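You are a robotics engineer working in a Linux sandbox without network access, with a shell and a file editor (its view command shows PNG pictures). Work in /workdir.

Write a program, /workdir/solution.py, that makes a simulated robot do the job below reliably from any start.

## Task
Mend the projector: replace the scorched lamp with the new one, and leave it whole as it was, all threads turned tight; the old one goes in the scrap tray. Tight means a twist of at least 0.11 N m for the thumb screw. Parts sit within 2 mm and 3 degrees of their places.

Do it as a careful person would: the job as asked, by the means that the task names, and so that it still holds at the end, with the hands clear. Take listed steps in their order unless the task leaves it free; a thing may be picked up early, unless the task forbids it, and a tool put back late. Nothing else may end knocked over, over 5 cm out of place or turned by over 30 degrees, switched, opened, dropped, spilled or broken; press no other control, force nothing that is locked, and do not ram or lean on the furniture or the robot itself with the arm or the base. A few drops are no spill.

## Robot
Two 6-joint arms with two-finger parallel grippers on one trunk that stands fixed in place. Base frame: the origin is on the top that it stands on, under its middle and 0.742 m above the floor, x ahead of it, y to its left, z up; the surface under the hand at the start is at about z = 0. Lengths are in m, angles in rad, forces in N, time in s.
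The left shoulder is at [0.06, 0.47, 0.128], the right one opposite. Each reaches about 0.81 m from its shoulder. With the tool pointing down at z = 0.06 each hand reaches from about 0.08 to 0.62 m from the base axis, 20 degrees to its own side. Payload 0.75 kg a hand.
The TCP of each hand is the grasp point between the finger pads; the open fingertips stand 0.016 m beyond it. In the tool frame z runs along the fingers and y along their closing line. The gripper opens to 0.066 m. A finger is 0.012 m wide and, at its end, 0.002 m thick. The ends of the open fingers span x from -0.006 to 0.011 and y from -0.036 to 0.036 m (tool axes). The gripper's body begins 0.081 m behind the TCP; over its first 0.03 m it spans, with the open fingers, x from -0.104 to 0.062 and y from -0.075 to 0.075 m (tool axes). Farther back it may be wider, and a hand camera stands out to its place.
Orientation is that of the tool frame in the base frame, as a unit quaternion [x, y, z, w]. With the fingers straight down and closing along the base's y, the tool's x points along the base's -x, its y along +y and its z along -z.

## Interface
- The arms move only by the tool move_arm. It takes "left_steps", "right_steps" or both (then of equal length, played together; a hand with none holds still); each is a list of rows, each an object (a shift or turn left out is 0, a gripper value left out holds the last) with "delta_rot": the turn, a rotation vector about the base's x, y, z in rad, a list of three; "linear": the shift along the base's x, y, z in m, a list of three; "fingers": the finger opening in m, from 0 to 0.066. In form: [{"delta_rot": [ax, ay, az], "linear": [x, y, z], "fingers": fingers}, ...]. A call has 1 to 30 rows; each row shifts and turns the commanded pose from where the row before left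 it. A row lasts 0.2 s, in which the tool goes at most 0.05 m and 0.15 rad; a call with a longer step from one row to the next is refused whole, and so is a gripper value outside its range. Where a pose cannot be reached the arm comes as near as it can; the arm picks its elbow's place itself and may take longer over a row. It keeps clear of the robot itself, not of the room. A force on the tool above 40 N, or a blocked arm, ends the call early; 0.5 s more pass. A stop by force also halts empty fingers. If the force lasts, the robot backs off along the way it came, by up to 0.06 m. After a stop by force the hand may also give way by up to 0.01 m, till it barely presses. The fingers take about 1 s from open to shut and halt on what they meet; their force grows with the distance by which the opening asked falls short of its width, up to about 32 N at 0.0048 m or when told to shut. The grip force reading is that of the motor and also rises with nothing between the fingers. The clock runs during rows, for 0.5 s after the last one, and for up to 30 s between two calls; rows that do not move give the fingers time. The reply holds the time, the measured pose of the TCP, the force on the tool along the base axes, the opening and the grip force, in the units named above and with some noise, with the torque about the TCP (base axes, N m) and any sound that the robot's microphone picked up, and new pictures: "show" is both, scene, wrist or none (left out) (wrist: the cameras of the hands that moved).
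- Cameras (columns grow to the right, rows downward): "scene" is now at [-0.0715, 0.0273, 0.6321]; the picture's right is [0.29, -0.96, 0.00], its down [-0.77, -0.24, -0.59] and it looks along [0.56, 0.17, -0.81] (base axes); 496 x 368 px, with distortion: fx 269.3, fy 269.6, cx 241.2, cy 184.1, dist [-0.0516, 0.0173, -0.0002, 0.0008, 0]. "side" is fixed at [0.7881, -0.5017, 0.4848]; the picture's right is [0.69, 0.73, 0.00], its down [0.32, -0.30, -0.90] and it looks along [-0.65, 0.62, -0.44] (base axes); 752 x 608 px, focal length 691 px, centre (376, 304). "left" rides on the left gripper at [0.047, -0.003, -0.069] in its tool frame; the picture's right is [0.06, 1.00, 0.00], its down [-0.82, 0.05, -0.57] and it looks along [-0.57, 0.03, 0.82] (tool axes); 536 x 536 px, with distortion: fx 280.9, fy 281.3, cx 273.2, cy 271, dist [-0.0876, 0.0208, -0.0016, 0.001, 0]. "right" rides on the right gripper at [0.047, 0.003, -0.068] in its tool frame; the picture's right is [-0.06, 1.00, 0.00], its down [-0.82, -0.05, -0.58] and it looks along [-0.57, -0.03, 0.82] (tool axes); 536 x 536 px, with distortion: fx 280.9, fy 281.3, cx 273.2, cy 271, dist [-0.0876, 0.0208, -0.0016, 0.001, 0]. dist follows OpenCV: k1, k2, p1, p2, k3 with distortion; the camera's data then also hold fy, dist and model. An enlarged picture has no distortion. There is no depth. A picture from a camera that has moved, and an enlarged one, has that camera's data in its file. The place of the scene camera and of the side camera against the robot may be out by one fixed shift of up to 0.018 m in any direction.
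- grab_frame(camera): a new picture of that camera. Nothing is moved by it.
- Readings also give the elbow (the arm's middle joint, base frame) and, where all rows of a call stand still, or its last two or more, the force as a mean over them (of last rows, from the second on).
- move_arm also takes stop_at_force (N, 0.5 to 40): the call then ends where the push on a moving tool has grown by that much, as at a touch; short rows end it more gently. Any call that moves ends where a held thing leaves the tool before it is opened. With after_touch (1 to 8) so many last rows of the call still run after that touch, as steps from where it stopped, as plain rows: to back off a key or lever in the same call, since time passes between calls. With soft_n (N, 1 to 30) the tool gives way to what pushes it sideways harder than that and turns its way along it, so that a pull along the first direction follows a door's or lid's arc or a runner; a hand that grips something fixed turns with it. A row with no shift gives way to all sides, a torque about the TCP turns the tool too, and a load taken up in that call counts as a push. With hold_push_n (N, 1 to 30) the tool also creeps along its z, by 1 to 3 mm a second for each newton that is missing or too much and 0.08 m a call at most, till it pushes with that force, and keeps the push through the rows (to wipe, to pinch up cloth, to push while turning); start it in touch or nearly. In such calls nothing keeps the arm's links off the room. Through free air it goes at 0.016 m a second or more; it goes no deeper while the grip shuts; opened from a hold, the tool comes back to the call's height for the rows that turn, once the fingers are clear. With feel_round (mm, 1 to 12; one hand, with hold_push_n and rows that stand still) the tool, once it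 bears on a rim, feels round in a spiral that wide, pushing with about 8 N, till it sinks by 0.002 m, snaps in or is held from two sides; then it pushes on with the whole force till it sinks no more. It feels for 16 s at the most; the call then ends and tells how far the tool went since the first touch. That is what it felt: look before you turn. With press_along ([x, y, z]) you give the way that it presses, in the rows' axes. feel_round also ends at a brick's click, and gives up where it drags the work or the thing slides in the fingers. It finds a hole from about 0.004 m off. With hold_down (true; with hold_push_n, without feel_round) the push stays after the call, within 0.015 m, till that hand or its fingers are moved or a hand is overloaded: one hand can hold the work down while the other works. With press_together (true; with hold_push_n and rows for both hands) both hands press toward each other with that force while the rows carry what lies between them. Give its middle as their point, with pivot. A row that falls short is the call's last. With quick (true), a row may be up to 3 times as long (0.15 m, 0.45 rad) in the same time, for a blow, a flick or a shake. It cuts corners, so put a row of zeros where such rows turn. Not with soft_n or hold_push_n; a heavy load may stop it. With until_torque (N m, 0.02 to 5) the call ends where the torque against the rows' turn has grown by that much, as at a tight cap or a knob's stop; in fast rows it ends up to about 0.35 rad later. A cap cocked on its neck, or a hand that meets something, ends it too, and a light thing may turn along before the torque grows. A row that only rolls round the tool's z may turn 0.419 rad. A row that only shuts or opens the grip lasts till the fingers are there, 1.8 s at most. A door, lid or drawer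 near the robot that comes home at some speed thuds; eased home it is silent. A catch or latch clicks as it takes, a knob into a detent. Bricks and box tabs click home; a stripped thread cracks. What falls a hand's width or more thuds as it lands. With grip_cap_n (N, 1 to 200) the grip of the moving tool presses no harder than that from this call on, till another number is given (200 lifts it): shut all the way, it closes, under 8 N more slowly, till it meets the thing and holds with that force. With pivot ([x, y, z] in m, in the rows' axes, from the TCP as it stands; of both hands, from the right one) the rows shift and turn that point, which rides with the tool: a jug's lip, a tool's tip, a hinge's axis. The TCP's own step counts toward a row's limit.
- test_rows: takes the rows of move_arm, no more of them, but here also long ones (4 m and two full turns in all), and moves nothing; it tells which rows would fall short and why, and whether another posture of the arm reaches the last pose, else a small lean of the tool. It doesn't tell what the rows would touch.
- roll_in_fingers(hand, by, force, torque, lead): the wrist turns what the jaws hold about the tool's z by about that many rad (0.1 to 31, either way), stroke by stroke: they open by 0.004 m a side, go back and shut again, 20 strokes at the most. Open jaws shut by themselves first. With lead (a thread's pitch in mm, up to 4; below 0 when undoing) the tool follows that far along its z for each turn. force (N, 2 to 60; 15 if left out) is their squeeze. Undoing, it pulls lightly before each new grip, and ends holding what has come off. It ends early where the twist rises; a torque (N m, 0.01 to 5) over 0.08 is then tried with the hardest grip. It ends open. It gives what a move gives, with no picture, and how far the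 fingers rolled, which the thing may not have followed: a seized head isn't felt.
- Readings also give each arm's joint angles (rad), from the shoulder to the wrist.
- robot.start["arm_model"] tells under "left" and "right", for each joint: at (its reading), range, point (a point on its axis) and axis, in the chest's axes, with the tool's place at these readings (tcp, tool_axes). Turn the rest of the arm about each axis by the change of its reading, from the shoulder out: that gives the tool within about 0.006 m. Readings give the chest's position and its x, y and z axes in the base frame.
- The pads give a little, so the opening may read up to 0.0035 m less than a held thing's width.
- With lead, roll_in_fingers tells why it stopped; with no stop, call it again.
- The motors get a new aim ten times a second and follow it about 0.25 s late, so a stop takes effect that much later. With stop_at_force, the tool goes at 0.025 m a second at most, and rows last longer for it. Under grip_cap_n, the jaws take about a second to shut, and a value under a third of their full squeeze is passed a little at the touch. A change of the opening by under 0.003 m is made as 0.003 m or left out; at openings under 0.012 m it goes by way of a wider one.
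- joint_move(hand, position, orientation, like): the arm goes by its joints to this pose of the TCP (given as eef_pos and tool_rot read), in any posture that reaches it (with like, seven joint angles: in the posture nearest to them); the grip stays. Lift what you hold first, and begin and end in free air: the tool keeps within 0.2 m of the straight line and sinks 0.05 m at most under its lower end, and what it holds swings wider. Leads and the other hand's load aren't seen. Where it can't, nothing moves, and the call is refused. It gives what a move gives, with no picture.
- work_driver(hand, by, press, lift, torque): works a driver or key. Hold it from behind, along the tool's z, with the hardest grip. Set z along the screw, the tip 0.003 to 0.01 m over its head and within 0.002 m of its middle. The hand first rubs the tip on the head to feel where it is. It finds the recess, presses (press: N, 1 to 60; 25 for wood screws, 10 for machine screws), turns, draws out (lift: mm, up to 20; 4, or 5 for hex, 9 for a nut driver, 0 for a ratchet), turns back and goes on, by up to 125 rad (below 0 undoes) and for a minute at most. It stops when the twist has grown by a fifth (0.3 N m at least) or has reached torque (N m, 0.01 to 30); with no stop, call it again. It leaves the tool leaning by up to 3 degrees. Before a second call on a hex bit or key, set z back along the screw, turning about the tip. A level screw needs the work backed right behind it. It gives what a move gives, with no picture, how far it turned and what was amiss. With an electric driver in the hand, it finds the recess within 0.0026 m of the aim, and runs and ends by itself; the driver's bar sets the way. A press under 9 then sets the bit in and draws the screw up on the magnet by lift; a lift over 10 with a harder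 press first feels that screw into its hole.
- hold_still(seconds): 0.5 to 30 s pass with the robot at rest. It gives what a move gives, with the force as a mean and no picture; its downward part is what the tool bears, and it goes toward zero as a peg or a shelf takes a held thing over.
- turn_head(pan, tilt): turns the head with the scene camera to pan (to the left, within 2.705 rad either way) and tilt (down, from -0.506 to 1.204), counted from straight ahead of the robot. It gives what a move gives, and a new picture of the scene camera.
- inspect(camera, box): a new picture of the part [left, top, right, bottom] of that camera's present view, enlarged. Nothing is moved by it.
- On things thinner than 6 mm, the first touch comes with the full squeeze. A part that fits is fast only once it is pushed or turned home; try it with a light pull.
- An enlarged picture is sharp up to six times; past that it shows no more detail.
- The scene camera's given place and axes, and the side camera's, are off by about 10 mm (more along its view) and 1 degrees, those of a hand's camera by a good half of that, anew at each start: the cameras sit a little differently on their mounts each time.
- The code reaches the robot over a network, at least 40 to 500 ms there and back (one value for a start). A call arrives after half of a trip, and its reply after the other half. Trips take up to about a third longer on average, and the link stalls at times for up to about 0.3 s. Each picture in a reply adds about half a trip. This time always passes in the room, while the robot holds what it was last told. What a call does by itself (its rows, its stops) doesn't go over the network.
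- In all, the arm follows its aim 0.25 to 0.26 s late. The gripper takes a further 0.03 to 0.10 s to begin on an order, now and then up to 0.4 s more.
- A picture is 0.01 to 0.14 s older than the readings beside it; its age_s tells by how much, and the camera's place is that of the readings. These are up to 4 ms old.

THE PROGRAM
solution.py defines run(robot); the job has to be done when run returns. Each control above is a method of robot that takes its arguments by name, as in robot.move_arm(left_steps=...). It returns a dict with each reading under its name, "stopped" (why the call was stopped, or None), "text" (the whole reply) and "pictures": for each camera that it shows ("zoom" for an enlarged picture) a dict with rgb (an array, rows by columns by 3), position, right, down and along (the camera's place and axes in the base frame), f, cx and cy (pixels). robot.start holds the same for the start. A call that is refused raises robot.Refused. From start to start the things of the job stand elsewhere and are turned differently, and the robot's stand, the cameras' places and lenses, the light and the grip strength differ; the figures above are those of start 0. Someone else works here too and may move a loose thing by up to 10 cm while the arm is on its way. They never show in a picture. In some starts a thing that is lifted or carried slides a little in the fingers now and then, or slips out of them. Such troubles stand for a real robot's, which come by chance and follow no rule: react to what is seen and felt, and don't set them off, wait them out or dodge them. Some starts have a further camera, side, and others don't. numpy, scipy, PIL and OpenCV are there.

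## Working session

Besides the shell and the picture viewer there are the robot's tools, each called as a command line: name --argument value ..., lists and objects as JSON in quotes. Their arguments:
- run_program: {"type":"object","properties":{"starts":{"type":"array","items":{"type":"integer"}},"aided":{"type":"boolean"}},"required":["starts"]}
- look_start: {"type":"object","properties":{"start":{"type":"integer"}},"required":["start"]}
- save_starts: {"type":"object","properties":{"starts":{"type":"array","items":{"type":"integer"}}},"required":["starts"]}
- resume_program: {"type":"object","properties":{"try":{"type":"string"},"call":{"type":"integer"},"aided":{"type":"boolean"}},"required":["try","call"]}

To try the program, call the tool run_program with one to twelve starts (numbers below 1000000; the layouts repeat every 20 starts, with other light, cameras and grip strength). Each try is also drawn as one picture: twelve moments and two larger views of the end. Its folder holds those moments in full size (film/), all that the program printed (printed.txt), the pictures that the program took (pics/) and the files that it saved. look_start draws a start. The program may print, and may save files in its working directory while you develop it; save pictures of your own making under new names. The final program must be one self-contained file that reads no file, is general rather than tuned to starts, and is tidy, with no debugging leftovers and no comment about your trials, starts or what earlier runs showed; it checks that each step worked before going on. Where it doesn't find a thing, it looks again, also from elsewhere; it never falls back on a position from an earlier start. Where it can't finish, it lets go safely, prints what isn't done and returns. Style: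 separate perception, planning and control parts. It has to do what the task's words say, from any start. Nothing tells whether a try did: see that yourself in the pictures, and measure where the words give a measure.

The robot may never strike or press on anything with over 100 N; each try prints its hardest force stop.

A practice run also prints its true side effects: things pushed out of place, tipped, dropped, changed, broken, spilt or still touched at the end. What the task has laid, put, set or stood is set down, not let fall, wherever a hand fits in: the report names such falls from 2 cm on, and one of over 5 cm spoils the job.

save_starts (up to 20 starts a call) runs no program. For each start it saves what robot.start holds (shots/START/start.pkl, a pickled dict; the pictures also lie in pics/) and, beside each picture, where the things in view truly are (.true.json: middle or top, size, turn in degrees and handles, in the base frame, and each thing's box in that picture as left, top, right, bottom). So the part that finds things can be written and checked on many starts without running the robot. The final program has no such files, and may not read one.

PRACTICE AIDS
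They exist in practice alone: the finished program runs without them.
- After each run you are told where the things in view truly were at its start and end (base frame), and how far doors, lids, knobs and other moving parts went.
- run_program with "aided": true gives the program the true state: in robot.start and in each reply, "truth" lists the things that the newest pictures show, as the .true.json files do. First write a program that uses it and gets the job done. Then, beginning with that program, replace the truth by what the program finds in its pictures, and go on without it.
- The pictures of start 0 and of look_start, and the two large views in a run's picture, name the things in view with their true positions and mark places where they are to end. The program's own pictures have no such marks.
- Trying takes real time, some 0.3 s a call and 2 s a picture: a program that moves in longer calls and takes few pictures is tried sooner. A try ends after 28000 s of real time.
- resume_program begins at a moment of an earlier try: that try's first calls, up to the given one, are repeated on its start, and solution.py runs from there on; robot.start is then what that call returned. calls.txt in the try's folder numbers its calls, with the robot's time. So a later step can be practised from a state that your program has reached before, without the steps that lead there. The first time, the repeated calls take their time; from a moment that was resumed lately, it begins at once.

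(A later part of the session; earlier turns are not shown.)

```bash
cd /workdir && cat src/a_head.py src/b_fit.py
```

```text
"""Replace a projector's scorched lamp with two soft arms, guided by the hand cameras."""
from itertools import chain, islice

import cv2
import numpy as np
from scipy import ndimage
from scipy.optimize import least_squares
from scipy.spatial import ConvexHull
from scipy.spatial.transform import Rotation

MM = 0.001
X, Y, Z = np.eye(3)


# ----------------------------------------------------------------------------------------------
# Geometry: a pose is a 4 x 4 matrix
# ----------------------------------------------------------------------------------------------

def unit(v):
    return np.asarray(v, float) / np.linalg.norm(v)


def pose(rot=None, at=(0, 0, 0)):
    out = np.eye(4)
    if rot is not None:
        out[:3, :3] = rot
    out[:3, 3] = at
    return out


def shift(x=0.0, y=0.0, z=0.0):
    return pose(at=(x, y, z))


def turn(rotvec):
    return pose(cv2.Rodrigues(np.asarray(rotvec, float))[0])


def inv(p):
    return pose(p[:3, :3].T, -p[:3, :3].T @ p[:3, 3])


def apply(p, points):
    return np.asarray(points, float) @ p[:3, :3].T + p[:3, 3]


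def rotvec(rot):
    return Rotation.from_matrix(rot[:3, :3]).as_rotvec()


def gap(a, b):
    """Shift and turn, along the outer axes, that take pose a to pose b."""
    return np.r_[b[:3, 3] - a[:3, 3], rotvec(b[:3, :3] @ a[:3, :3].T)]


def moved(p, step):
    """Pose p shifted, and turned about its own origin, by a step along the outer axes."""
    return pose(turn(step[3:])[:3, :3] @ p[:3, :3], p[:3, 3] + step[:3])


def wrap(angle):
    return (angle + np.pi) % (2 * np.pi) - np.pi


def heading(v):
    return np.arctan2(v[1], v[0])


def angle_between(a, b):
    return np.arccos(np.clip(unit(a) @ unit(b), -1, 1))


def upended(up):
    """The least turn that makes the direction up point upward."""
    axis = np.cross(up, Z)
    return turn(axis / max(np.linalg.norm(axis), 1e-9) * angle_between(up, Z))


# ----------------------------------------------------------------------------------------------
# Perception: fitting the edges of a known shape to pictures
# ----------------------------------------------------------------------------------------------

# Channels of a picture. STARK is the brightness, damped so that only strong edges count.
LIGHT, STARK, BLUE, GREEN, YELLOW, RED, WARM = CHANNELS = range(7)


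class Picture:
    """One camera picture with its lens, its reported pose and colour channels to find edges in."""

    def __init__(self, data):
        self.rgb = np.asarray(data["rgb"], np.float32)
        self.height, self.width = self.rgb.shape[:2]
        self.focal = np.array([data["f"], data.get("fy", data["f"])], float)
        self.centre = np.array([data["cx"], data["cy"]], float) - 0.5
        self.dist = np.array(data.get("dist", np.zeros(5)), float)
        axes = np.column_stack([data["right"], data["down"], data["along"]])
        self.reported = pose(Rotation.from_matrix(axes).as_matrix(), data["position"])
        r, g, b = np.moveaxis(self.rgb, 2, 0)
        self.channels = [(r + g + b) / 3, (r + g + b) / 18, b.copy(), 2 * (g - (r + b) / 2) - np.abs(r - b) / 2,
                         np.minimum(r, g) - b, r - np.maximum(g, b), 2 * r - b]
        self._cache = {}

    def project(self, points):
        """Pixels of points given in the camera's frame."""
        depth = np.maximum(points[..., 2], 1e-4)
        x, y = np.clip(points[..., 0] / depth, -3, 3), np.clip(points[..., 1] / depth, -3, 3)
        k1, k2, p1, p2, k3 = self.dist
        r2 = x * x + y * y
        gain = 1 + r2 * (k1 + r2 * (k2 + r2 * k3))
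        return self.centre + self.focal * np.stack(
            [x * gain + 2 * p1 * x * y + p2 * (r2 + 2 * x * x),
             y * gain + 2 * p2 * x * y + p1 * (r2 + 2 * y * y)], -1)

    def rays(self, pixels):
        """Directions of pixels in the camera's frame."""
        pixels = np.atleast_2d(np.asarray(pixels, float))
        rays = np.c_[(pixels - self.centre) / self.focal, np.ones(len(pixels))]
        for _ in range(8):
            rays[:, :2] += (pixels - self.project(rays)) / self.focal
        return rays

    def inside(self, pixels, margin=2):
        return np.all((pixels > margin) & (pixels < [self.width - 1 - margin, self.height - 1 - margin]), -1)

    def smooth(self, channel, blur):
        if (channel, blur) not in self._cache:
            self._cache[channel, blur] = cv2.GaussianBlur(self.channels[channel], (0, 0), blur)
        return self._cache[channel, blur]

    def sample(self, channel, pixels, blur=0.6):
        pixels = np.asarray(pixels, np.float32).reshape(-1, *np.shape(pixels)[-2:])
        return cv2.remap(self.smooth(channel, blur), pixels[..., 0].copy(), pixels[..., 1].copy(),
                         cv2.INTER_LINEAR, borderMode=cv2.BORDER_REPLICATE)

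    def slopes(self, blur):
        """For each channel the direction in which it rises; the length saturates at 1 on clear edges."""
        if ("slopes", blur) not in self._cache:
            floor = (self.smooth(LIGHT, 2 * blur) + 25) * 0.05 / blur
            out = []
            for channel in CHANNELS:
                dy, dx = np.gradient(self.smooth(channel, blur))
                out.append(np.dstack([dx, dy]) / np.sqrt(dx * dx + dy * dy + floor * floor)[..., None])
            self._cache["slopes", blur] = np.pad(np.array(out), [(0, 0), (1, 1), (1, 1), (0, 0)])
        return self._cache["slopes", blur]


class Shape:
    """Edge points of a rigid thing, and convex blocks that hide what lies behind them.

    Each edge point holds its place, its tangent, the side on which its colour channel is higher and
    the normals of the two faces that meet there; it shows when just one of these faces the camera.
    Shapes are drawn in millimetres and kept in metres.
    """

    def __init__(self, *parts):
        self.edges = np.concatenate([np.zeros((0, 5, 3))] + [p.edges for p in parts])
        self.channel = np.concatenate([np.zeros(0, int)] + [p.channel for p in parts])
        self.blocks = [block for p in parts for block in p.blocks]

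    def placed(self, where):
        out = Shape(self)
        out.edges = self.edges @ where[:3, :3].T
        out.edges[:, 0] += where[:3, 3]
        out.blocks = [block @ inv(where) for block in self.blocks]
        return out

    def bare(self, margin=0.0):
        """The blocks alone, grown by a margin, for a thing that only stands in the way."""
        out = Shape()
        out.blocks = [block - [0, 0, 0, margin] for block in self.blocks]
        return out

    def showing(self, eye):
        """Which edge points are seen from the point eye."""
        view = eye - self.edges[:, 0]
        view /= np.linalg.norm(view, axis=1, keepdims=True)
        facing = np.einsum("nkj,nj->nk", self.edges[:, 3:], view)
        seen = (facing[:, 0] > 1e-6) != (facing[:, 1] > 1e-6)
        seen[seen] = ~self.hides(self.edges[seen, 0], eye)
        return seen

    def hides(self, points, eye):
        """Which points lie behind a block, seen from the point eye."""
        hidden = np.zeros(len(points), bool)
        for block in self.blocks:
            at_point = points @ block[:, :3].T + block[:, 3] + 0.05 * MM
            at_eye = block[:, :3] @ eye + block[:, 3] + 0.05 * MM
            with np.errstate(divide="ignore", invalid="ignore"):
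                crossing = at_point / (at_point - at_eye)
            enters = np.where(at_point > 0, np.where(at_eye > 0, np.inf, crossing), 0).max(1)
            leaves = np.where((at_point <= 0) & (at_eye > 0), crossing, 1).min(1)
            hidden |= enters < leaves
        return hidden


def line(a, b, side, channel, faces=(Z, (0, 0, 0)), step=2.0, trim=0.0):
    """An edge from a to b whose channel is higher toward side."""
    a, b = np.asarray(a, float), np.asarray(b, float)
    length = np.linalg.norm(b - a)
    count = max(1, int((length - 2 * trim) / step + 0.37))
    out = Shape()
    out.edges = np.tile([a, unit(b - a), unit(side), faces[0], faces[1]], (count, 1, 1))
    out.edges[:, 0] = MM * (a + np.outer(trim + (np.arange(count) + 0.5) / count * (length - 2 * trim), unit(b - a)))
    out.channel = np.full(count, channel)
    return out


def patch(corners, channel, higher_inside, step=2.0, trim=0.0):
    """The border of a flat printed patch; the corners run anticlockwise, seen from outside."""
    corners = np.asarray(corners, float)
    normal = unit(np.cross(corners[1] - corners[0], corners[2] - corners[1]))
    sign = 1 if higher_inside else -1
    return Shape(*[line(a, b, sign * np.cross(normal, b - a), channel, (normal, np.zeros(3)), step, trim)
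                   for a, b in zip(corners, np.roll(corners, -1, 0))])


def block(corners):
    out = Shape()
    out.blocks = [np.unique(ConvexHull(MM * np.asarray(corners, float)).equations.round(7), axis=0)]
    return out


def solid(rings, channel, higher_inside, step=2.0, skip_foot=False):
    """The outline of a convex body stacked from level, anticlockwise rings of corners."""
    rings = np.asarray(rings, float)
    ahead = np.roll(rings, -1, 1)
    walls = np.cross(ahead[:-1] - rings[:-1], rings[1:] - rings[:-1])
    walls /= np.linalg.norm(walls, axis=2, keepdims=True)
    count = rings.shape[1]
    layers = np.concatenate([np.tile(-Z, (1, count, 1)), walls, np.tile(Z, (1, count, 1))])
    sign = -1 if higher_inside else 1
    parts = [block(rings.reshape(-1, 3))]
    for k in range(len(rings)):
        for i in range(count):
            if k or not skip_foot:
                faces = layers[k, i], layers[k + 1, i]
                parts.append(line(rings[k, i], ahead[k, i], sign * sum(faces), channel, faces, step))
            if k + 1 < len(rings):
                faces = walls[k, i - 1], walls[k, i]
                parts.append(line(rings[k, i], rings[k + 1, i], sign * sum(faces), channel, faces, step))
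    return Shape(*parts)


def rectangle(x0, x1, y0, y1, z, radius=0.0, cuts=4):
    """Anticlockwise corners of a level rectangle, rounded if a radius is given."""
    corners = []
    for k, (x, y) in enumerate([(x1 - radius, y1 - radius), (x0 + radius, y1 - radius),
                                (x0 + radius, y0 + radius), (x1 - radius, y0 + radius)]):
        for a in (k + np.linspace(0, 1, cuts + 1 if radius else 1)) * np.pi / 2:
            corners.append((x + radius * np.cos(a), y + radius * np.sin(a), z))
    return np.array(corners)


def circle(x, y, z, radius, cuts=24):
    a = (np.arange(cuts) + 0.5) * 2 * np.pi / cuts
    return np.c_[x + radius * np.cos(a), y + radius * np.sin(a), np.full(cuts, z)]


class View:
    """A picture, the pose of its camera in some frame, and what stands in the way in that frame."""

    def __init__(self, picture, camera, obstacles=None):
        self.picture, self.camera = picture, camera
        self.obstacles = obstacles or Shape()

    def pixels(self, points):
        return self.picture.project(apply(inv(self.camera), points))

    def on_level(self, pixels, height):
        """Where the rays of pixels meet a level plane."""
        rays = self.picture.rays(pixels) @ self.camera[:3, :3].T
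        return self.camera[:3, 3] + rays * ((height - self.camera[2, 3]) / rays[:, 2:])

    def outline(self, shape, where):
        """Indices, pixels and picture normals (toward the higher side) of the edge points in sight."""
        eye = self.camera[:3, 3]
        index = np.flatnonzero(shape.showing(apply(inv(where), eye)))
        to_camera = inv(self.camera) @ where
        points = apply(to_camera, shape.edges[index, 0])
        tangent, side = np.moveaxis(shape.edges[index, 1:3] @ to_camera[:3, :3].T, 1, 0)
        pixels = self.picture.project(points)
        along = self.picture.project(points + 1e-4 * tangent) - pixels
        normals = along[:, ::-1] * [1, -1] / (np.linalg.norm(along, axis=1, keepdims=True) + 1e-12)
        normals *= np.sign(np.sum(normals * (self.picture.project(points + 1e-4 * side) - pixels), 1))[:, None]
        broadside = np.linalg.norm(np.cross(points, tangent), axis=1) / np.linalg.norm(points, axis=1)
        thinned = index * 0.618 % 1 < 1.3 * broadside      # foreshortened edges would count for too much
        keep = thinned & (points[:, 2] > 0.01) & self.picture.inside(pixels)
        keep[keep] = ~self.obstacles.hides(apply(where, shape.edges[index[keep], 0]), eye)
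        return index[keep], pixels[keep], normals[keep]

    def offsets(self, channels, pixels, normals, reach):
        """How far along each normal the clearest rising edge lies, and a weight for its clearness."""
        steps = np.arange(-reach - 1, reach + 1.01, 0.5)
        along = normals[:, None, ::-1] * [1, -1]
        profile = np.zeros((len(pixels), len(steps)))
        for channel in np.unique(channels):
            pick = channels == channel
            across = pixels[pick, None] + normals[pick, None] * steps[:, None]
            profile[pick] = sum(self.picture.sample(channel, across + k * along[pick]) for k in (-1, 0, 1)) / 3
        rise = profile[:, 2:] - profile[:, :-2]
        steps = steps[1:-1]
        peaks = np.where((rise[:, 1:-1] >= rise[:, :-2]) & (rise[:, 1:-1] > rise[:, 2:]), rise[:, 1:-1], 0)
        best = 1 + np.argmax(peaks * (1 - 0.6 * (steps[1:-1] / reach) ** 2), 1)
        rows = np.arange(len(pixels))
        before, top, after = rise[rows, best - 1], rise[rows, best], rise[rows, best + 1]
        fine = np.clip(0.5 * (after - before) / np.maximum(2 * top - before - after, 1e-6), -0.5, 0.5)
        contrast = peaks[rows, best - 1] / (self.picture.sample(LIGHT, pixels, 2.0)[0] + 25)
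        return steps[best] + 0.5 * fine, np.clip((contrast - 0.025) / 0.04, 0, 1)

    def best_shift(self, shape, where, reach, blur=1.5):
        """Score and size of the picture shift within reach that best lays the outline on edges."""
        index, pixels, normals = self.outline(shape, where)
        if len(index) < 10:
            return -1.0, np.zeros(2)
        thin = slice(None, None, max(1, len(index) // 200))
        channels, pixels, normals = shape.channel[index[thin]], pixels[thin], normals[thin]
        steps = np.arange(-int(reach / blur), int(reach / blur) + 1) * blur
        u = np.clip(np.rint(pixels[:, :1] + steps).astype(int) + 1, 0, self.picture.width + 1)
        v = np.clip(np.rint(pixels[:, 1:] + steps).astype(int) + 1, 0, self.picture.height + 1)
        slopes = self.picture.slopes(blur)[channels[:, None, None], v[:, :, None], u[:, None, :]]
        scores = np.mean(np.maximum(np.einsum("nvuk,nk->nvu", slopes, normals.astype(np.float32)), 0) ** 3, 0)
        row, column = np.unravel_index(np.argmax(scores), scores.shape)
        return scores[row, column], np.array([steps[column], steps[row]])


class Fit:
    """A fitted pose, with the share and count of edge points that agree with it.

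    firmness is that share again, among the points that pin the pose down in its least confirmed direction.
    """

    def __init__(self, where, share=0.0, count=0.0, firmness=0.0):
        self.pose, self.share, self.count, self.firmness = where, share, count, firmness
        self.merit = share * np.sqrt(count)

    def good(self, share=0.6, count=35):
        return self.share >= share and self.count >= count


def nudged(where, step):
    """A pose shifted and turned along its own axes."""
    return where @ pose(turn(step[3:])[:3, :3], step[:3])


def refine(views, shape, start, slack, reaches=(8, 5, 3, 2, 2), prior=None):
    """Pose of a shape near start that lays its edges on the pictures' edges.

    slack holds how far the pose may be expected to shift and turn from prior along its own axes.
    """
    where, prior = start, start if prior is None else prior
    stiffness = np.diag(1 / np.asarray(slack, float) ** 2)
    for reach in reaches:
        rows, misses, weights = [], [], []
        for view in views:
            index, pixels, normals = view.outline(shape, where)
            if len(index) == 0:
                continue
            miss, weight = view.offsets(shape.channel[index], pixels, normals, reach)
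            points = shape.edges[index, 0]
            pull = np.stack([np.sum((view.pixels(apply(where, points + 1e-5 * axis)) - pixels) * normals, 1) / 1e-5
                             for axis in np.eye(3)], 1)
            rows.append(np.c_[pull, np.cross(points, pull)])
            misses.append(miss)
            weights.append(weight)
        if not rows:
            return Fit(start)
        rows, misses, weights = np.concatenate(rows), np.concatenate(misses), np.concatenate(weights)
        drift = inv(prior) @ where
        drift = np.r_[drift[:3, 3], rotvec(drift)]
        step = np.zeros(6)
        for width in np.geomspace(1.5 * reach, max(0.5 * reach, 1.0), 6):
            trust = weights * np.maximum(1 - ((misses - rows @ step) / width) ** 2, 0) ** 2
            normal = rows.T @ (rows * trust[:, None]) + stiffness
            step = np.linalg.solve(normal, rows.T @ (trust * misses) - stiffness @ drift)
        where = nudged(where, step)
    agree = weights * (np.abs(misses - rows @ step) < 0.8)
    confirmed = np.linalg.solve(rows.T @ rows + stiffness, rows.T @ (rows * agree[:, None]) + stiffness)
    return Fit(where, agree.mean(), agree.sum(), np.linalg.eigvals(confirmed).real.min())


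def swung(view, where, shift_px):
    """A pose swung about the camera so that its picture moves by about shift_px."""
    tilt = shift_px / view.picture.focal
    return view.camera @ turn([-tilt[1], tilt[0], 0]) @ inv(view.camera) @ where


def slid(view, where, shift_px):
    """A pose slid level so that its picture moves by shift_px."""
    start = view.pixels(where[:3, 3])
    return pose(where[:3, :3], view.on_level(start + shift_px, where[2, 3])[0])


def search(views, shape, guesses, slack, reach, move=swung, keep=3, blur=1.5, prior=None):
    """The best fit from several guessed poses, each first shifted by up to reach pixels."""
    scored = []
    for guess in guesses:
        score, shift_px = views[0].best_shift(shape, guess, reach, blur)
        scored.append((score, move(views[0], guess, shift_px)))
    scored.sort(key=lambda item: -item[0])
    fits = [refine(views, shape, start, slack, prior=prior) for _, start in scored[:keep]]
    return max(fits, key=lambda fit: fit.merit)
```

```bash
cd /workdir && cat src/c_shapes.py src/d_find.py
```

```text
# ----------------------------------------------------------------------------------------------
# Perception: the shapes of the fingers and of the job's things
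# ----------------------------------------------------------------------------------------------

TOP = 0.107            # height of the projector's top; its frame lies there, in the middle of the lamp bay
TRAY_FLOOR = 0.004
LAMP_HOME = -0.025     # a seated lamp's top against the projector's top
LIP = 0.003            # the cover's lip stands this far below its plate
SCREW_Y = 0.056        # the screws sit this far to either side of the bay's middle
SCREW_HOME = 0.021     # height of a screw's top over the cover's underside when it sits right down
SCREW_HANG = 0.010     # how far its tip then stands out below the cover
SCREW_HEAD = 0.0215    # its head's width
SCREW_NECK = 0.023     # a screw's frame lies on its axis, this far below its top
CASE = (-70, 140, -93, 197)                            # the projector's outline, mm
LAMP_BOX = np.array([[-29.6, -38.8, -56], [29.6, 38.8, 0]]) * MM


def box(x0, x1, y0, y1, z0, z1):
    return block(np.r_[rectangle(x0, x1, y0, y1, z0), rectangle(x0, x1, y0, y1, z1)])


def finger_edges(opening):
    """The straight edges of both fingers that the hand's camera sees, in the tool frame."""
    parts, faces = [], (unit([1, 0, -1]), np.zeros(3))
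    for s in (-1, 1):
        near, far, root, ridge, shoulder = [
            (x, s * (opening / 2 / MM + y), z) for x, y, z in
            [(6.75, 0.1, 16), (-1.75, 0, 15.8), (-25.3, 6.54, -48), (8.44, 2.7, 14), (15.2, 17.56, -20)]]
        parts += [line(near, far, Z, STARK, faces, 0.5, 1.0), line(far, root, -X - s * Y, STARK, faces, 1.5, 1.5),
                  line(ridge, shoulder, X + s * Y + Z, STARK, faces, 1.0)]
    return Shape(*parts)


def gripper_blocks(opening):
    """What the gripper hides from its own camera, in the tool frame."""
    blade = [(-3, -1, 17), (9.5, -1, 17), (9.5, 3.5, 17), (-3, 3.5, 17),
             (-32, 6, -60), (24, 5, -60), (24, 37, -60), (-32, 37, -60)]
    knuckle = [(x, y, z) for x, z in [(20, -38), (27, -50), (27, -75), (-30, -75)] for y in (4, 42)]
    return Shape(box(-104, 25, -80, 80, -100, -75),
                 *[block([(x, s * (opening / 2 / MM + y), z) for x, y, z in corners])
                   for s in (-1, 1) for corners in (blade, knuckle)])


def projector_shape():
    """The projector's top: its warning label, its key panel and its rounded rim."""
    return Shape(
        patch(rectangle(53.1, 86.9, -54.9, 54.9, 0), BLUE, False, trim=1),
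        patch(rectangle(60.1, 119.8, 74.1, 173.6, 0), BLUE, False, trim=1),
        *[patch(circle(88.1, 122.6 + k * 30.7, 1.3, 8.8, 12), BLUE, True, 4) for k in (-1, 0, 1)],
        solid([rectangle(*CASE, -3.5, 15), rectangle(-66.5, 136.5, -89.5, 193.5, 0, 11.5)], BLUE, True, 5))


def lettering_shape():
    """Straight edges of the warning label's big letters; each runs with the yellow to its left."""
    edges = [(75.6, 33.93, 82.5, 33.93), (82.5, 32.32, 77, 32.32), (75.35, 28.6, 75.35, 33.7), (81.5, 22.68, 75.8, 20.61),
             (75.6, 19.22, 82.5, 19.22), (82.5, 11.68, 75.6, 11.68), (82.8, 9.8, 82.8, 6), (77.8, 8.65, 75.6, 8.65),
             (75.3, -7.9, 75.3, -3), (80.5, -20.33, 77.5, -20.33), (75.8, -25.68, 81.5, -24.17), (81.5, -33.93, 75.8, -32.39)]
    return Shape(*[line((x0, y0, 0), (x1, y1, 0), (y0 - y1, x1 - x0, 0), LIGHT, step=1.5) for x0, y0, x1, y1 in edges])


def bay_shape():
    """What the cover hides: the bay's rim and the two brass inserts."""
    rim = rectangle(-30.75, 30.75, -40, 40, 0)
    return Shape(*[line(a, b, Z - unit(np.cross(Z, b - a)), BLUE, (Z, unit(np.cross(Z, b - a))), 2, 4)
                   for a, b in zip(rim, np.roll(rim, -1, 0))],
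                 *[patch(circle(0, s * SCREW_Y / MM, 0.1, 5, 12), BLUE, False) for s in (-1, 1)])


def case_blocks():
    """The projector's body round its bay."""
    x0, x1, y0, y1 = CASE
    return Shape(*[box(*part, -TOP / MM, 0) for part in
                   [(x0, -31, y0, y1), (31, x1, y0, y1), (x0, x1, 40, y1), (x0, x1, y0, -40)]])


def cover_shape():
    """The lamp cover; its frame lies in the middle of the plate's underside."""
    return Shape(
        solid([rectangle(-42, 42, -69.05, 69.05, z, 6.1) for z in (0.1, 2.74)], WARM, False),
        *[patch(rectangle(x - 1.2, x + 1.2, -35, 35, 3.8), LIGHT, False, 4) for x in (-30, -24, -18, 18, 24, 30)],
        box(-6.5, 6.5, -18.5, 18.5, 4, 20.5))


def lamp_marks(tab_channel):
    """A lamp's tab and the marks beside it; its frame lies at the foot of the tab, x away from the lens."""
    tab = [rectangle(-5.9, 5.9, -20.7, 20.7, z, 1.8, 1) for z in (0, 19.3)] + [rectangle(-4, 4, -19, 19, 21.1, 0.7, 1)]
    return Shape(solid(tab, tab_channel, True, 2, skip_foot=True),
                 patch(rectangle(-27.2, -10.2, -28.75, 28.75, 0.1), LIGHT, True, 2, 0.5),
                 patch(rectangle(11, 27, -33.7, 10, 0.1), BLUE, True, 2, 0.5),
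                 patch([(29.7, 16, 0.3), (29.7, 25.3, 0.3), (17.1, 37.9, 0.3), (7.8, 37.9, 0.3)], YELLOW, True, 2, 0.3))


def lamp_shape(tab_channel):
    def ring(z, inset):
        x, y, cut = 29.6 - inset, 38.8 - inset, 13.6 - 0.586 * inset
        return [(x, y - cut, z), (x - cut, y, z), (-x, y, z), (-x, -y, z), (x, -y, z)]

    label = [(29.7, -21.9, -34.5), (29.7, 21.9, -34.5), (29.7, 21.9, -16.5), (29.7, -21.9, -16.5)]
    return Shape(solid([ring(-55.6, 2.6), ring(-52.8, 0), ring(0, 0)], LIGHT, False), lamp_marks(tab_channel),
                 patch(label, STARK, True, 2, 0.5))


PROJECTOR, CASE_BLOCKS, COVER = projector_shape(), case_blocks(), cover_shape()
PROJECTOR_CLOSE_UP = Shape(PROJECTOR, lettering_shape(), bay_shape())
SCREW = solid([circle(0, 0, SCREW_NECK / MM - z, 11.15) for z in (13.1, 2.4)], LIGHT, False)
NEW_LAMP, OLD_LAMP = lamp_shape(GREEN), lamp_shape(RED)
LAMP_FOOT = box(-33, 33, -42, 42, -60, -40)
TRAY = solid([rectangle(-70, 70, -85, 85, z) for z in (0, 28)], RED, True, 4)
TRAY_WALLS = Shape(*[box(*part, 0, 28) for part in
                     [(-70, -67, -85, 85), (67, 70, -85, 85), (-70, 70, -85, -82), (-70, 70, 82, 85)]])


# ----------------------------------------------------------------------------------------------
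# Perception: finding things whose place is not known yet
# ----------------------------------------------------------------------------------------------

LOOSE = np.array([0.03, 0.03, 0.03, 0.1, 0.1, 0.1])     # slack of a fit that may move freely
FLAT = np.array([0.02, 0.02, 0.02, 0.05, 0.05, 0.05])   # slack of a fit near a resting pose


def hand_camera_mount(picture, nominal, opening):
    """The camera's true pose in the tool frame, from how the fingers lie in its picture."""
    def across(view, guess, shift_px):
        return pose(at=guess[:3, 3] + view.camera[:3, :2] @ (shift_px / picture.focal * 0.09))

    guesses = [pose(at=nominal[:3, 2] * depth) for depth in np.arange(-0.021, 0.0211, 0.003)]
    fit = search([View(picture, nominal)], finger_edges(opening), guesses, [0.008, 0.005, 0.008, 0.007, 0.007, 0.007],
                 30, across, prior=np.eye(4))
    return inv(fit.pose) @ nominal, fit


def peaks(view, level, score, size, least=0.3):
    """Places on a level plane where a patch of that size outscores its surroundings, best first."""
    cell = 0.005
    grid = np.stack(np.meshgrid(np.arange(-0.2, 0.65, cell), np.arange(-0.7, 0.75, cell), [level]), -1)[:, :, 0]
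    points = apply(inv(view.camera), grid)
    pixels = view.picture.project(points)
    seen = view.picture.inside(pixels) & (points[..., 2] > 0.6 * np.hypot(points[..., 0], points[..., 1]))
    seen[seen] = ~view.obstacles.hides(grid[seen], view.camera[:3, 3])
    if not seen.any():
        return []
    channels = [view.picture.sample(channel, pixels, 1.0) for channel in CHANNELS]
    values = np.where(seen, score(channels, np.median(channels[LIGHT][seen])), 0).astype(np.float32)
    contrast = ndimage.gaussian_filter(values, 0.3 * size / cell) - 0.7 * ndimage.gaussian_filter(values, size / cell)
    found = (contrast == ndimage.maximum_filter(contrast, int(size / cell))) & (contrast > least)
    return list(grid[found][np.argsort(-contrast[found])])


def is_yellow(channels, usual):
    return channels[YELLOW] > 0.75 * channels[LIGHT] + 10


def is_red(channels, usual):
    return channels[RED] > 0.9 * channels[LIGHT] + 10


def is_dark(channels, usual):
    return (channels[LIGHT] < 0.5 * usual) + 2.0 * (channels[GREEN] > 0.8 * channels[LIGHT] + 15)


def is_bluish(channels, usual):
    return (channels[BLUE] > 1.03 * channels[LIGHT]) & (channels[LIGHT] < usual)


def spun(at, rots, count, span=2 * np.pi):
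    """Poses at a place: each of the orientations, turned about the upright in count steps."""
    return [pose(at=at) @ turn(Z * span * k / count) @ rot for rot in rots for k in range(count)]


def rummage(view, shape, guesses, reach, slack=FLAT):
    """The best fit from guesses that may be reach metres off sideways."""
    scale = view.picture.focal[0] / np.linalg.norm(guesses[0][:3, 3] - view.camera[:3, 3])
    blur = float(np.clip(np.round(0.005 * scale) / 2, 1, 4))
    return search([view], shape, guesses, slack, reach * scale, slid, 5, blur)


def track(view, shape, where, reach, slack=FLAT):
    """The fit of a thing that is expected within reach of a pose."""
    near = refine([view], shape, where, slack)
    if near.good(0.8) and near.firmness > 0.5:
        return near
    guesses = [moved(where, np.r_[0, 0, rise, 0, 0, yaw]) for rise in (0, -0.006, 0.006) for yaw in (0, -0.08, 0.08)]
    far = rummage(view, shape, guesses, reach)
    return far if far.merit > 1.1 * near.merit else near


def best_of(fits, least):
    """The first fit that is clearly right, else the best one that is good enough, else None."""
    best = None
    for fit in fits:
        if fit.good(least) and (best is None or fit.share > best.share):
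            best = fit
        if fit.good(least + 0.15):
            break
    return best


def lamp_height(up):
    """Height of a resting lamp's frame over its support, if its own axis up points upward."""
    return -np.min(LAMP_BOX @ up)


def lamp_rest(up):
    """The pose of a lamp that rests with its own axis up pointing upward, its body's middle over the origin."""
    rest = shift(z=lamp_height(up)) @ upended(up)
    return shift(*-apply(rest, LAMP_BOX.mean(0))[:2]) @ rest


def hanging(side):
    """The pose of a screw that sits right down in its hole, in the cover's frame."""
    return shift(0, side * SCREW_Y, SCREW_HOME - SCREW_NECK)


def screw_rests(cover, side):
    """Poses of a screw in a hole of the cover: upright at several heights, or tipped to any side."""
    hole = cover @ shift(0, side * SCREW_Y, 0.0027)
    tipped = [turn(X * 0.54) @ shift(z=0.002)]
    return [hole @ shift(z=z) for z in (-0.0047, 0, 0.0053)] + [hole @ rest for rest in spun((0, 0, 0), tipped, 16)]


def upward_axis(thing):
    """The thing's own axis that points most nearly upward."""
    return max([X, -X, Y, -Y, Z, -Z], key=lambda axis: (thing[:3, :3] @ axis)[2])


def levelled(where, height):
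    """A pose with its small tilt taken out, at that height."""
    rot = upended(where[:3, :3] @ upward_axis(where))[:3, :3] @ where[:3, :3]
    return pose(rot, np.r_[where[:2, 3], height])


def grounded(view, where, height):
    """A pose seen from afar, levelled and moved along its line of sight to that height."""
    return pose(levelled(where, height)[:3, :3], view.on_level(view.pixels(where[:3, 3]), height)[0])


def over_case(projector, point, margin=0.0):
    """Whether a point lies over the projector."""
    x, y, _ = apply(inv(projector), point) / MM
    return CASE[0] - margin / MM < x < CASE[1] + margin / MM and CASE[2] - margin / MM < y < CASE[3] + margin / MM


def spots_on_supports(view, projector, rise, score, size):
    """Likely places of a thing of that height on the projector or the table, at the height of the support."""
    on_top = [spot for spot in peaks(view, TOP + rise, score, size, 0.15) if over_case(projector, spot, 0.02)]
    on_table = [spot for spot in peaks(view, rise, score, size, 0.15) if not over_case(projector, spot, -0.02)]
    return [spot - rise * Z for spot in on_table[:5] + on_top[:3]]


def find_projector(view):
    """The projector's pose in a view, or None."""
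    fit = best_of((rummage(view, PROJECTOR, spun(spot, [shift(-0.07)], 48), 0.02)
                   for spot in peaks(view, TOP, is_yellow, 0.05, 0.15)[:5]), 0.45)
    return fit and grounded(view, fit.pose, TOP)


def find_tray(view):
    """The tray's pose in a view, or None."""
    fit = best_of((rummage(view, TRAY, spun(spot * [1, 1, 0], [np.eye(4)], 18, np.pi), 0.05)
                   for spot in peaks(view, 0.015, is_red, 0.12, 0.15)[:3]), 0.45)
    return fit and grounded(view, fit.pose, 0.0)


def find_cover(view, closer, projector, before):
    """The cover's pose in a view, or None; as both its ends look alike, it is taken to have turned little."""
    fit = best_of((rummage(closer(view, spot, 0.11), COVER, spun(spot + LIP * Z, [np.eye(4)], 24, np.pi), 0.04)
                   for spot in spots_on_supports(view, projector, LIP, is_bluish, 0.09)), 0.45)
    if fit is None:
        return None
    where = fit.pose @ turn(Z * np.pi * (fit.pose[:3, 0] @ before[:3, 0] < 0))
    return grounded(view, where, LIP + TOP * (where[2, 3] > TOP / 2))


def right_way_round(view, shape, fit, lead=1.0):
    """A lamp's fit, or its twin turned about the tab if that leads by a factor; the outline alone suits both."""
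    twin = refine([view], shape, fit.pose @ turn(Z * np.pi), FLAT)
    return twin if twin.merit > lead * fit.merit else fit


def find_lamp(view, closer, projector, shape):
    """A lamp's pose in a view, or None; closer gives a better view round a point."""
    def fit_at(spot):
        near = closer(view, spot + 0.035 * Z, 0.085)
        return right_way_round(near, shape, rummage(near, shape, spun(spot, rests, 24), 0.035))

    rests = [lamp_rest(up) for up in (X, Z, -X, Y, -Y)]
    fit = best_of(map(fit_at, spots_on_supports(view, projector, 0.035, is_dark, 0.07)), 0.45)
    if fit is None:
        return None
    height = lamp_height(upward_axis(fit.pose))
    return grounded(view, fit.pose, height + TOP * (fit.pose[2, 3] - height > TOP / 2))
```

```bash
cd /workdir && cat src/e_plan.py; cat dl.sh; cat h_drop.py; mkdir -p old/src_ctx8 && cp src/*.py devtail.py old/src_ctx8/
```

```text
# ----------------------------------------------------------------------------------------------
# Planning: reach, clearance and routes of one arm
# ----------------------------------------------------------------------------------------------

class Kinematics:
    """The six turning joints of one arm, from the model that the robot tells."""

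    def __init__(self, model, chest):
        self.offsets = np.zeros(6)       # true joint angles less read ones
        self.used = [i for i, axis in enumerate(model["axis"]) if np.any(axis)]
        self.at = np.array(model["at"])[self.used]
        self.range = np.array(model["range"])[self.used]
        self.axes = np.array([unit(model["axis"][i]) for i in self.used])
        self.points = np.array(model["point"])[self.used] + chest
        self.tool = pose(Rotation.from_matrix(np.array(model["tool_axes"]).T).as_matrix(), model["tcp"] + chest)
        self.shoulder = self.points[1]
        self.roll_sense = np.sign(self.axes[5] @ self.tool[:3, 2])

    def chain(self, joints):
        """The tool's pose, and each joint's axis and a point on it."""
        link, axes, points = np.eye(4), [], []
        for axis, point, angle in zip(self.axes, self.points, joints - self.at):
            axes.append(link[:3, :3] @ axis)
            points.append(link[:3, :3] @ point + link[:3, 3])
            rot = cv2.Rodrigues(axis * angle)[0]
            link = link @ pose(rot, point - rot @ point)
        return link @ self.tool, np.array(axes), np.array(points)

    def forward(self, joints):
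        """The tool's pose and its Jacobian."""
        tool, axes, points = self.chain(joints)
        return tool, np.c_[np.cross(axes, tool[:3, 3] - points), axes].T

    def solve(self, target, near):
        """The joint angles next to near that give the target pose, or None; their ranges are not checked."""
        joints = np.array(near, float)
        for _ in range(25):
            tool, jacobian = self.forward(joints)
            miss = gap(tool, target)
            if np.abs(miss).max() < 2e-5:
                return joints
            step = np.linalg.solve(jacobian.T @ jacobian + 1e-6 * np.eye(6), jacobian.T @ miss)
            joints += step * min(1, 0.5 / np.abs(step).max())
        return None

    def stretch(self, tool):
        """Distance of the wrist from the shoulder."""
        return np.linalg.norm(apply(tool, (0, 0, -0.2)) - self.shoulder)

    def allows(self, joints, margin):
        """Whether the joints keep a margin from their stops, and the wrist from its straight position."""
        if joints is None:
            return False
        read = joints - self.offsets
        return read[4] > 0.15 + margin and np.all((read > self.range[:, 0] + margin) & (read < self.range[:, 1] - margin))

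    def posture(self, tool):
        """Joint angles, elbow up, that reach a pose with some ease, or None."""
        if self.stretch(tool) > 0.592:
            return None
        facing = heading(apply(tool, (0, 0, -0.2)) - self.shoulder)
        waist = self.at[0] + self.axes[0, 2] * wrap(facing - heading(self.points[4] - self.shoulder))
        joints = np.array([waist, 0.2, 1.7, 0, 1.2, 0])
        seed = self.chain(joints)[0]
        twist = inv(seed) @ upended(-seed[:3, 2]).T @ upended(-tool[:3, 2]) @ tool
        joints[5] = self.roll_sense * heading(twist[:3, 0])
        joints = self.solve(tool, joints)
        if joints is not None:
            joints[5] = wrap(joints[5])
        return joints if self.allows(joints, 0.15) and abs(joints[3]) < 1.5 else None


def spread(a, b, count):
    return np.linspace(np.asarray(a, float), np.asarray(b, float), count).reshape(-1, 3)


def finger_points(opening):
    """Points on the fingers' outer corners, in the tool frame."""
    y = opening / 2 / MM
    tips = [(-2, y, 16), (7, y, 16), (-2, y + 2.5, 16), (8.5, y + 2.5, 15)]
    roots = [(-28, y + 7, -56), (24, y + 5, -56), (-28, y + 35, -56), (24, y + 35, -56)]
    points = spread(tips, roots, 10)
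    return MM * np.r_[points, points * [1, -1, 1]]


def palm_points():
    """Points on the gripper's body and its cameras, in the tool frame."""
    grid = [(x, y, z) for x in (-45, 0, 45) for y in np.linspace(-75, 75, 7) for z in (-81, -115)]
    grid += [(x, y, z) for x in (-104, -75, 62) for y in (-45, 0, 45) for z in (-81, -115, -150)]
    return MM * np.array(grid + [(x, y, -57) for x in (35, 60) for y in (-15, 15)], float)


def box_points(low, high, count=3):
    """Points on a box's surface."""
    grid = np.stack(np.meshgrid(*np.linspace(low, high, count).T), -1).reshape(-1, 3)
    return grid[np.any((grid == low) | (grid == high), 1)]


def distances(points, shape):
    """How far each point stays outside a shape's blocks; near their corners it errs low."""
    return np.min([(points @ planes[:, :3].T + planes[:, 3]).max(1) for planes in shape.blocks], 0)


def post(a, b, radius):
    """A block round the stretch from a to b."""
    ring = apply(upended(unit(np.subtract(b, a))).T, circle(0, 0, 0, radius / MM, 8))
    return block(np.r_[ring + np.asarray(a) / MM, ring + np.asarray(b) / MM])


def straight(start, goal, step, swing):
    """Poses on the straight way to a goal, the start left out."""
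    way = gap(start, goal)
    count = int(max(np.linalg.norm(way[:3]) / step, np.linalg.norm(way[3:]) / swing)) + 1
    return [moved(start, way * (k + 1) / count) for k in range(count)]


def raised(tool, height):
    return shift(z=max(0.0, height - tool[2, 3])) @ tool


class Planner:
    """Tells which poses and routes one arm can take among obstacles."""

    PALM = palm_points()
    STEP, SWING = 0.03, 0.11

    def __init__(self, kinematics):
        self.kinematics = kinematics

    def clearance(self, tool, opening, obstacles, load=None):
        """The hand's least distance from obstacles, less a margin for each of its parts."""
        least = min(distances(apply(tool, finger_points(opening)), obstacles).min() - 0.003,
                    distances(apply(tool, self.PALM), obstacles).min() - 0.012,
                    distances(apply(tool, [(0, 0, -0.15), (0, 0, -0.2)]), obstacles).min() - 0.05)
        return least if load is None else min(least, distances(apply(tool, load), obstacles).min())

    def fits(self, tools, opening, obstacles):
        """Whether the hand can be at all of these poses."""
        return (all(self.clearance(tool, opening, obstacles) >= 0 for tool in tools)
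                and all(self.kinematics.posture(tool) is not None for tool in tools))

    def easiest(self, grasps, places, obstacles):
        """The first grasp that fits a thing at all of its places, if possible without a long stretch; or None."""
        options = [(grasp, [tool for place in places for tool in grasp.poses(place)]) for grasp in grasps]
        options.sort(key=lambda option: max(0.55, *map(self.kinematics.stretch, option[1])))
        return next((grasp for grasp, tools in options if self.fits(tools, grasp.opening, obstacles)), None)

    def follows(self, joints, path):
        """The joint angles along a path, or None where the arm cannot follow it."""
        track = [joints]
        for tool in path:
            track.append(self.kinematics.solve(tool, track[-1]))
            if not self.kinematics.allows(track[-1], 0.01) or np.abs(track[-1] - track[-2]).max() > 0.5:
                return None
        return np.array(track)

    def level_way(self, joints, start, goal, bow):
        """A path from start to goal that turns as the joints would; bow blends it toward their arc."""
        near, far = self.kinematics.solve(start, joints), self.kinematics.posture(goal)
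        if near is None or far is None:
            return None
        count = int(np.abs(far - near).sum() / 0.05) + 2
        arc = [self.kinematics.chain(near + (far - near) * t)[0] for t in np.linspace(0, 1, count)]
        for tool, at in zip(arc, np.linspace(start[:3, 3], goal[:3, 3], count)):
            tool[:3, 3] = at + bow * (tool[:3, 3] - at)
        path = [start]
        for tool, after in zip(arc[1:], arc[2:]):
            ahead = gap(path[-1], after)
            if np.linalg.norm(ahead[:3]) > self.STEP or np.linalg.norm(ahead[3:]) > self.SWING:
                path.append(tool)
        return path[1:] + [goal]

    def route(self, joints, start, goal, opening, obstacles, load=None):
        """The lowest way up, across and down to a goal that keeps clear of the obstacles, or None."""
        heights = np.arange(min(start[2, 3], goal[2, 3]), 0.33, 0.015)
        best, most = None, -0.004
        for height, bow in ((height, bow) for height in heights for bow in (0, 1, 0.4)):
            up, over = raised(start, height), raised(goal, height)
            across = self.level_way(joints, up, over, bow)
            if across is None:
                continue
            spare = min([self.clearance(tool, opening, obstacles, load) for tool in across[:-1]], default=1.0)
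            path = straight(start, up, 0.015, 1) + [up] + across + [over] + straight(over, goal, 0.015, 1)
            if spare > most and self.follows(joints, path) is not None:
                best, most = path, spare + 0.002
                if spare >= 0.012:
                    break
        return best

    def lookout(self, point, opening, obstacles):
        """A pose from which the hand's camera sees a point from above, or None."""
        outward = pose(at=point) @ turn(Z * heading(point - self.kinematics.shoulder))
        poses = (outward @ turn(Y * (np.pi - lean)) @ shift(z=-back)
                 for back in (0.1, 0.14) for lean in np.radians([0, 15, -15, 30, 45]))
        return next((tool for tool in poses if self.fits([raised(tool, tool[2, 3] + 0.02), tool], opening, obstacles)), None)


# ----------------------------------------------------------------------------------------------
# Planning: grasps, and how to get a lamp upright
# ----------------------------------------------------------------------------------------------

class Grasp:
    """The tool's pose in a thing's frame, the width between the pads, and the opening to come with."""

    PAD = np.array([0.0025, 0, 0.008])     # the middle of the pads' ends, in the tool frame

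    def __init__(self, point, closing, approach, width, opening):
        y, z = unit(closing), unit(approach)
        self.pose = pose(np.c_[np.cross(y, z), y, z], point) @ shift(*-self.PAD)
        self.width, self.opening = width, opening

    def poses(self, thing, back=0.04):
        """The tool's poses at the thing and drawn back from it."""
        return [thing @ self.pose, thing @ self.pose @ shift(z=-back)]

    def lean(self, thing):
        return angle_between((thing @ self.pose)[:3, 2], -Z)


def handle_grasp(point, lean, side):
    """A grasp on the faces of an upright tab. The camera lies to that side in y, and the hand leans toward it."""
    return Grasp(point, side * X, -np.cos(lean) * Z - side * np.sin(lean) * Y, 0.012, 0.028)


def screw_grasps(tipped):
    """Grasps on the head of a screw with that pose in its hole, which close across the plane of its tilt."""
    up = tipped[:3, :3].T @ Z
    return [Grasp((0, 0, SCREW_NECK - 0.005), sense * np.cross(Z, up), -Z - share * (up - Z), SCREW_HEAD, 0.036)
            for share in (0.5, 0.0, 1.0) for sense in (1, -1)]


def lamp_grasps():
    """Grasps on a lamp's tab, by its faces or ends, and across its body, whose fingers stay off the rest."""
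    grasps = []
    for s in (-1, 1):
        for angle in np.radians(np.arange(-80, 81, 10)):
            along, aside = np.cos(angle) * Z, np.sin(angle)
            grasps += [Grasp((0, 0, 0.013), s * X, -along - aside * Y, 0.012, 0.028),
                       Grasp((0, 0, 0.013), s * Y, -along - aside * X, 0.0415, 0.06)]
        for out in (X, -X, Y, -Y):
            point = out * (LAMP_BOX[1] @ np.abs(out) - 0.011) - 0.028 * Z
            grasps.append(Grasp(point, s * Z, -out, 0.056, 0.066))
    body = box(*(LAMP_BOX.T.ravel() / MM))
    return [g for g in grasps if distances(apply(g.pose, finger_points(g.opening)), body).min() > 0.003]


LAMP_GRASPS = lamp_grasps()
LAMP_POINTS = box_points(*LAMP_BOX)
SCREW_TIPS = np.array([(0, s * SCREW_Y, -SCREW_HANG) for s in (-1, 1)])
COVER_POINTS = np.r_[box_points(np.array([-0.042, -0.069, 0]), np.array([0.042, 0.069, 0.004]), 4), SCREW_TIPS]


def bay_grasp(planner, projector, point, rise, side, least):
    """The least leaning grasp, from least degrees on, on a tab in the bay that the arm can lift by rise, or None."""
    for lean in np.radians(np.arange(least, 30, 4)):
        grasp = handle_grasp(point, lean, side)
        tool = projector @ shift(z=rise) @ grasp.pose
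        if planner.kinematics.stretch(tool) < 0.58 + 0.02 * lean and planner.kinematics.posture(tool) is not None:
            return grasp
    return None


class LampPlanner:
    """Finds the next pick and place that brings a lamp to stand ready for a last grasp."""

    def __init__(self, planner, obstacles, last):
        self.planner, self.obstacles, self.last = planner, obstacles, last
        shoulder = planner.kinematics.shoulder
        ring = [shoulder * [1, 1, 0] + radius * np.array([np.cos(a), np.sin(a), 0])
                for radius in (0.28, 0.34, 0.4) for a in np.radians([-60, -45, -30, -15, 0, 15])]
        self.spots = [spot for spot in ring if distances(spot[None] + 0.12 * Z, obstacles)[0] > 0.1
                      and distances(spot[None] + 0.1 * Z, obstacles)[0] > 0.095]

    def fits(self, lamp, grasp):
        return self.planner.fits(grasp.poses(lamp), grasp.opening, self.obstacles)

    def ready(self, lamp):
        return lamp[2, 2] > 0.95 and self.fits(lamp, self.last)

    def picks(self, lamp, lean=0.0):
        """The grasps that the lamp allows where it is, those that lean about so much first."""
        level = [g for g in LAMP_GRASPS if abs((lamp @ g.pose)[2, 1]) < 0.6 and g.lean(lamp) < 1.1]
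        return [g for g in sorted(level, key=lambda g: abs(g.lean(lamp) - lean)) if self.fits(lamp, g)]

    def places(self, lamp, up, spots):
        """Poses over spots with the axis up pointing upward, those nearest the lamp's first."""
        poses = [place for spot in spots for place in spun(spot, [lamp_rest(up)], 12)]
        return sorted(poses, key=lambda p: np.linalg.norm(gap(lamp, p) * [1, 1, 1, 0.1, 0.1, 0.1]))

    def put_away(self, lamp, in_hand, opening, spots):
        """A pose over one of the spots in which the hand can leave the lamp as it holds it, or None."""
        return next((place for place in self.places(lamp, upward_axis(lamp), spots)
                     if self.planner.fits([place @ inv(in_hand)], min(opening, 0.066), self.obstacles)), None)

    def standing_moves(self, lamp, count=None):
        """Grasps, each with the nearest place, that make the lamp ready at once."""
        places = self.places(lamp, Z, self.spots)[:count]
        for grasp in self.picks(lamp, 0.0 if lamp[2, 2] > 0.7 else 0.7):
            if grasp.lean(np.eye(4)) < 1.25:
                yield from islice(((grasp, p) for p in places if self.fits(p, grasp) and self.ready(p)), 1)

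    def roomy_moves(self, lamp):
        """Grasps and places that only take the lamp to where it can be stood up."""
        picks = self.picks(lamp)
        for place in self.places(lamp, upward_axis(lamp), self.spots) if picks else []:
            grasp = next((g for g in picks if self.fits(place, g)), None)
            if grasp is not None and next(self.standing_moves(place, 40), None):
                yield grasp, place

    def has_way(self, lamp, grasp, place):
        start, load = lamp @ grasp.pose, apply(inv(grasp.pose), LAMP_POINTS)
        return self.planner.route(self.planner.kinematics.posture(start), start, shift(z=0.02) @ place @ grasp.pose,
                                  grasp.width, self.obstacles, load) is not None

    def next_move(self, lamp):
        """The grasp and place of the next move, or None."""
        moves = chain(islice(self.standing_moves(lamp), 3), islice(self.roomy_moves(lamp), 6))
        return next((move for move in moves if self.has_way(lamp, *move)), None)


TABLE = box(-2000, 2000, -2000, 2000, -500, 0)


def stand(shoulders):
    """The head's pole and the arms' bases."""
    base = Shape(post((0, 0, 0), (0, 0, 0.02), 0.11), post((0, 0, 0), (0, 0, 0.19), 0.07), box(-200, 0, -50, 50, 0, 55))
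    return Shape(post((0, 0, 0), (0, 0, 0.09), 0.05), post((0, 0, 0.08), (-0.13, 0, 0.45), 0.026),
                 *[base.placed(shift(*at[:2])) for at in shoulders])


def surroundings(projector):
    """The projector with its lens, and the room behind it in which its leaflet stands."""
    leaflet = block([(x, y, z) for x, z in [(165, -107), (290, 160), (480, 160), (480, -107)] for y in (-310, 400)])
    return Shape(CASE_BLOCKS, box(-84, -70, 80, 165, -95, -12), leaflet).placed(projector)
#!/bin/bash
# dl.sh RUN a b : compact dev log
awk -v a=${2:-0} -v b=${3:-99999} '$1>=a && $1<=b' runs/$1*/dev.txt | sed 's/dq \[[^]]*\]//; s/ sag .*//' | cut -c1-150
def experiment(job):
    arm,cover,P=job.left,job.cover,job.projector
    rng=np.random.default_rng(_R[0].n)
    def truth():
        return [(t['name'][-5:],t.get('centre'),t.get('tilt')) for t in _R[0].last.get('truth',[]) if t['name'] in('lamp cover','thumb screw')]
    job.visit(arm,cover)
    for i in range(22):
        job.pick_cover(arm);job.lift_cover(arm)
        if i==0: job.carry(arm,shift(z=.022)@P.pose)
        a=rng.uniform(0,6.28);r=rng.uniform(0,1.8e-3)
        job.aim(arm,shift(r*np.cos(a),r*np.sin(a),SCREW_HANG+.002),SCREW_TIPS,.001,2)
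        tips=(apply(job.on_projector(cover),SCREW_TIPS)*1e3-[[0,-56,0],[0,56,0]]).round(1)
        arm.open(.028);job.lay(cover,P.pose);arm.draw_back(.04)
        pic=job.visit(arm,cover);t=truth()
        out=[]
        for side in job.screws:
            s=job.spot_screw(arm,pic,side);out.append((round(np.degrees(angle_between(s.local[:3,2],Z))),round(apply(s.local,SCREW_NECK*Z)[2]*1e3,1)))
        print(i,tips.tolist(),'off',np.hypot(*tips[:,:2].T).round(1),'->',job.cover_seated(),_f6(gap(np.eye(4),cover.local)),out,[(x[1][2],x[2]) for x in t])
        if any(o[0]>14 for o in out):
            try:
                for side in job.screws: pic=job.straighten_screw(arm,side,pic)
                print('   straightened')
            except Trouble as e: print('   ',e);break
    raise SystemExit
if k==7: experiment(job)
```

```bash
cd /workdir && cat t_weak.py; cat trec.py | head -40; cat ed.py; ls runs | tail -20
```

```text
from trec import *
np.set_printoptions(precision=1,suppress=True,linewidth=200)
SH={'projector':PROJECTOR_CLOSE_UP,'tray':TRAY,'cover':COVER,'new lamp':NEW_LAMP,'old lamp':OLD_LAMP}
for run in sorted(glob.glob('runs/033_*')+glob.glob('runs/032_*')):
    S=shots(run)
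    for n,arm,nm,cam,exp,fit,share,count,ap,op,bl in records(run+'/fits.pkl'):
        g=gap(exp,fit);tilt=np.degrees(np.hypot(*g[3:5]))
        if share>=.45 and count>=35 and (nm=='tray' or (nm=='projector' and (tilt>1.3 or (abs(g[2])>.004))) or (nm!='projector' and (tilt>3 or abs(g[2])>.008))):
            o=Shape();o.blocks=bl;v=View(Picture(loadpic(S[n])),cam,o)
            f=refine([v],SH[nm],fit,FLAT,(2,))
            print(run[5:],n,arm[0],nm,f'{share:.2f}/{count:.0f} firm {f.firmness:.2f}',g[:3]*1e3,np.degrees(g[3:]))
from dev import *
load('abcdef')
def records(f):
    out=[]
    with open(f,'rb') as h:
        while 1:
            try: out.append(pickle.load(h))
            except EOFError: return out
def shots(run):
    """call number -> picture file of grab_frame calls"""
    out={};used={'left':0,'right':0}
    files={c:sorted(glob.glob(f'{run}/pics/*_{c}.png')) for c in used}
    for c in used:
        n=[r[0] for r in records(run+'/log.pkl') if r[1]=='grab_frame' and r[2]['camera']==c]
        out.update(zip(n,files[c][-len(n):]))
    return out
def views(run,name):
    S=shots(run)
    for n,arm,nm,cam,exp,fit,share,count,ap,op,bl in records(run+'/fits.pkl'):
        if nm==name:
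            o=Shape();o.blocks=bl
            yield n,View(Picture(loadpic(S[n])),cam,o),exp,fit,share,count
def sub(f,a,b):
    f='/workdir/'+f;s=open(f).read();assert s.count(a)==1,(f,a,s.count(a));open(f,'w').write(s.replace(a,b))
032_start26
032_start27
032_start44
032_start45
033_start27
033_start28
033_start29
033_start30
033_start31
033_start32
033_start33
033_start34
034_start33
035_start33
036_start33
037_start33
038_start33
039_start33
040_start33
041_start33
```

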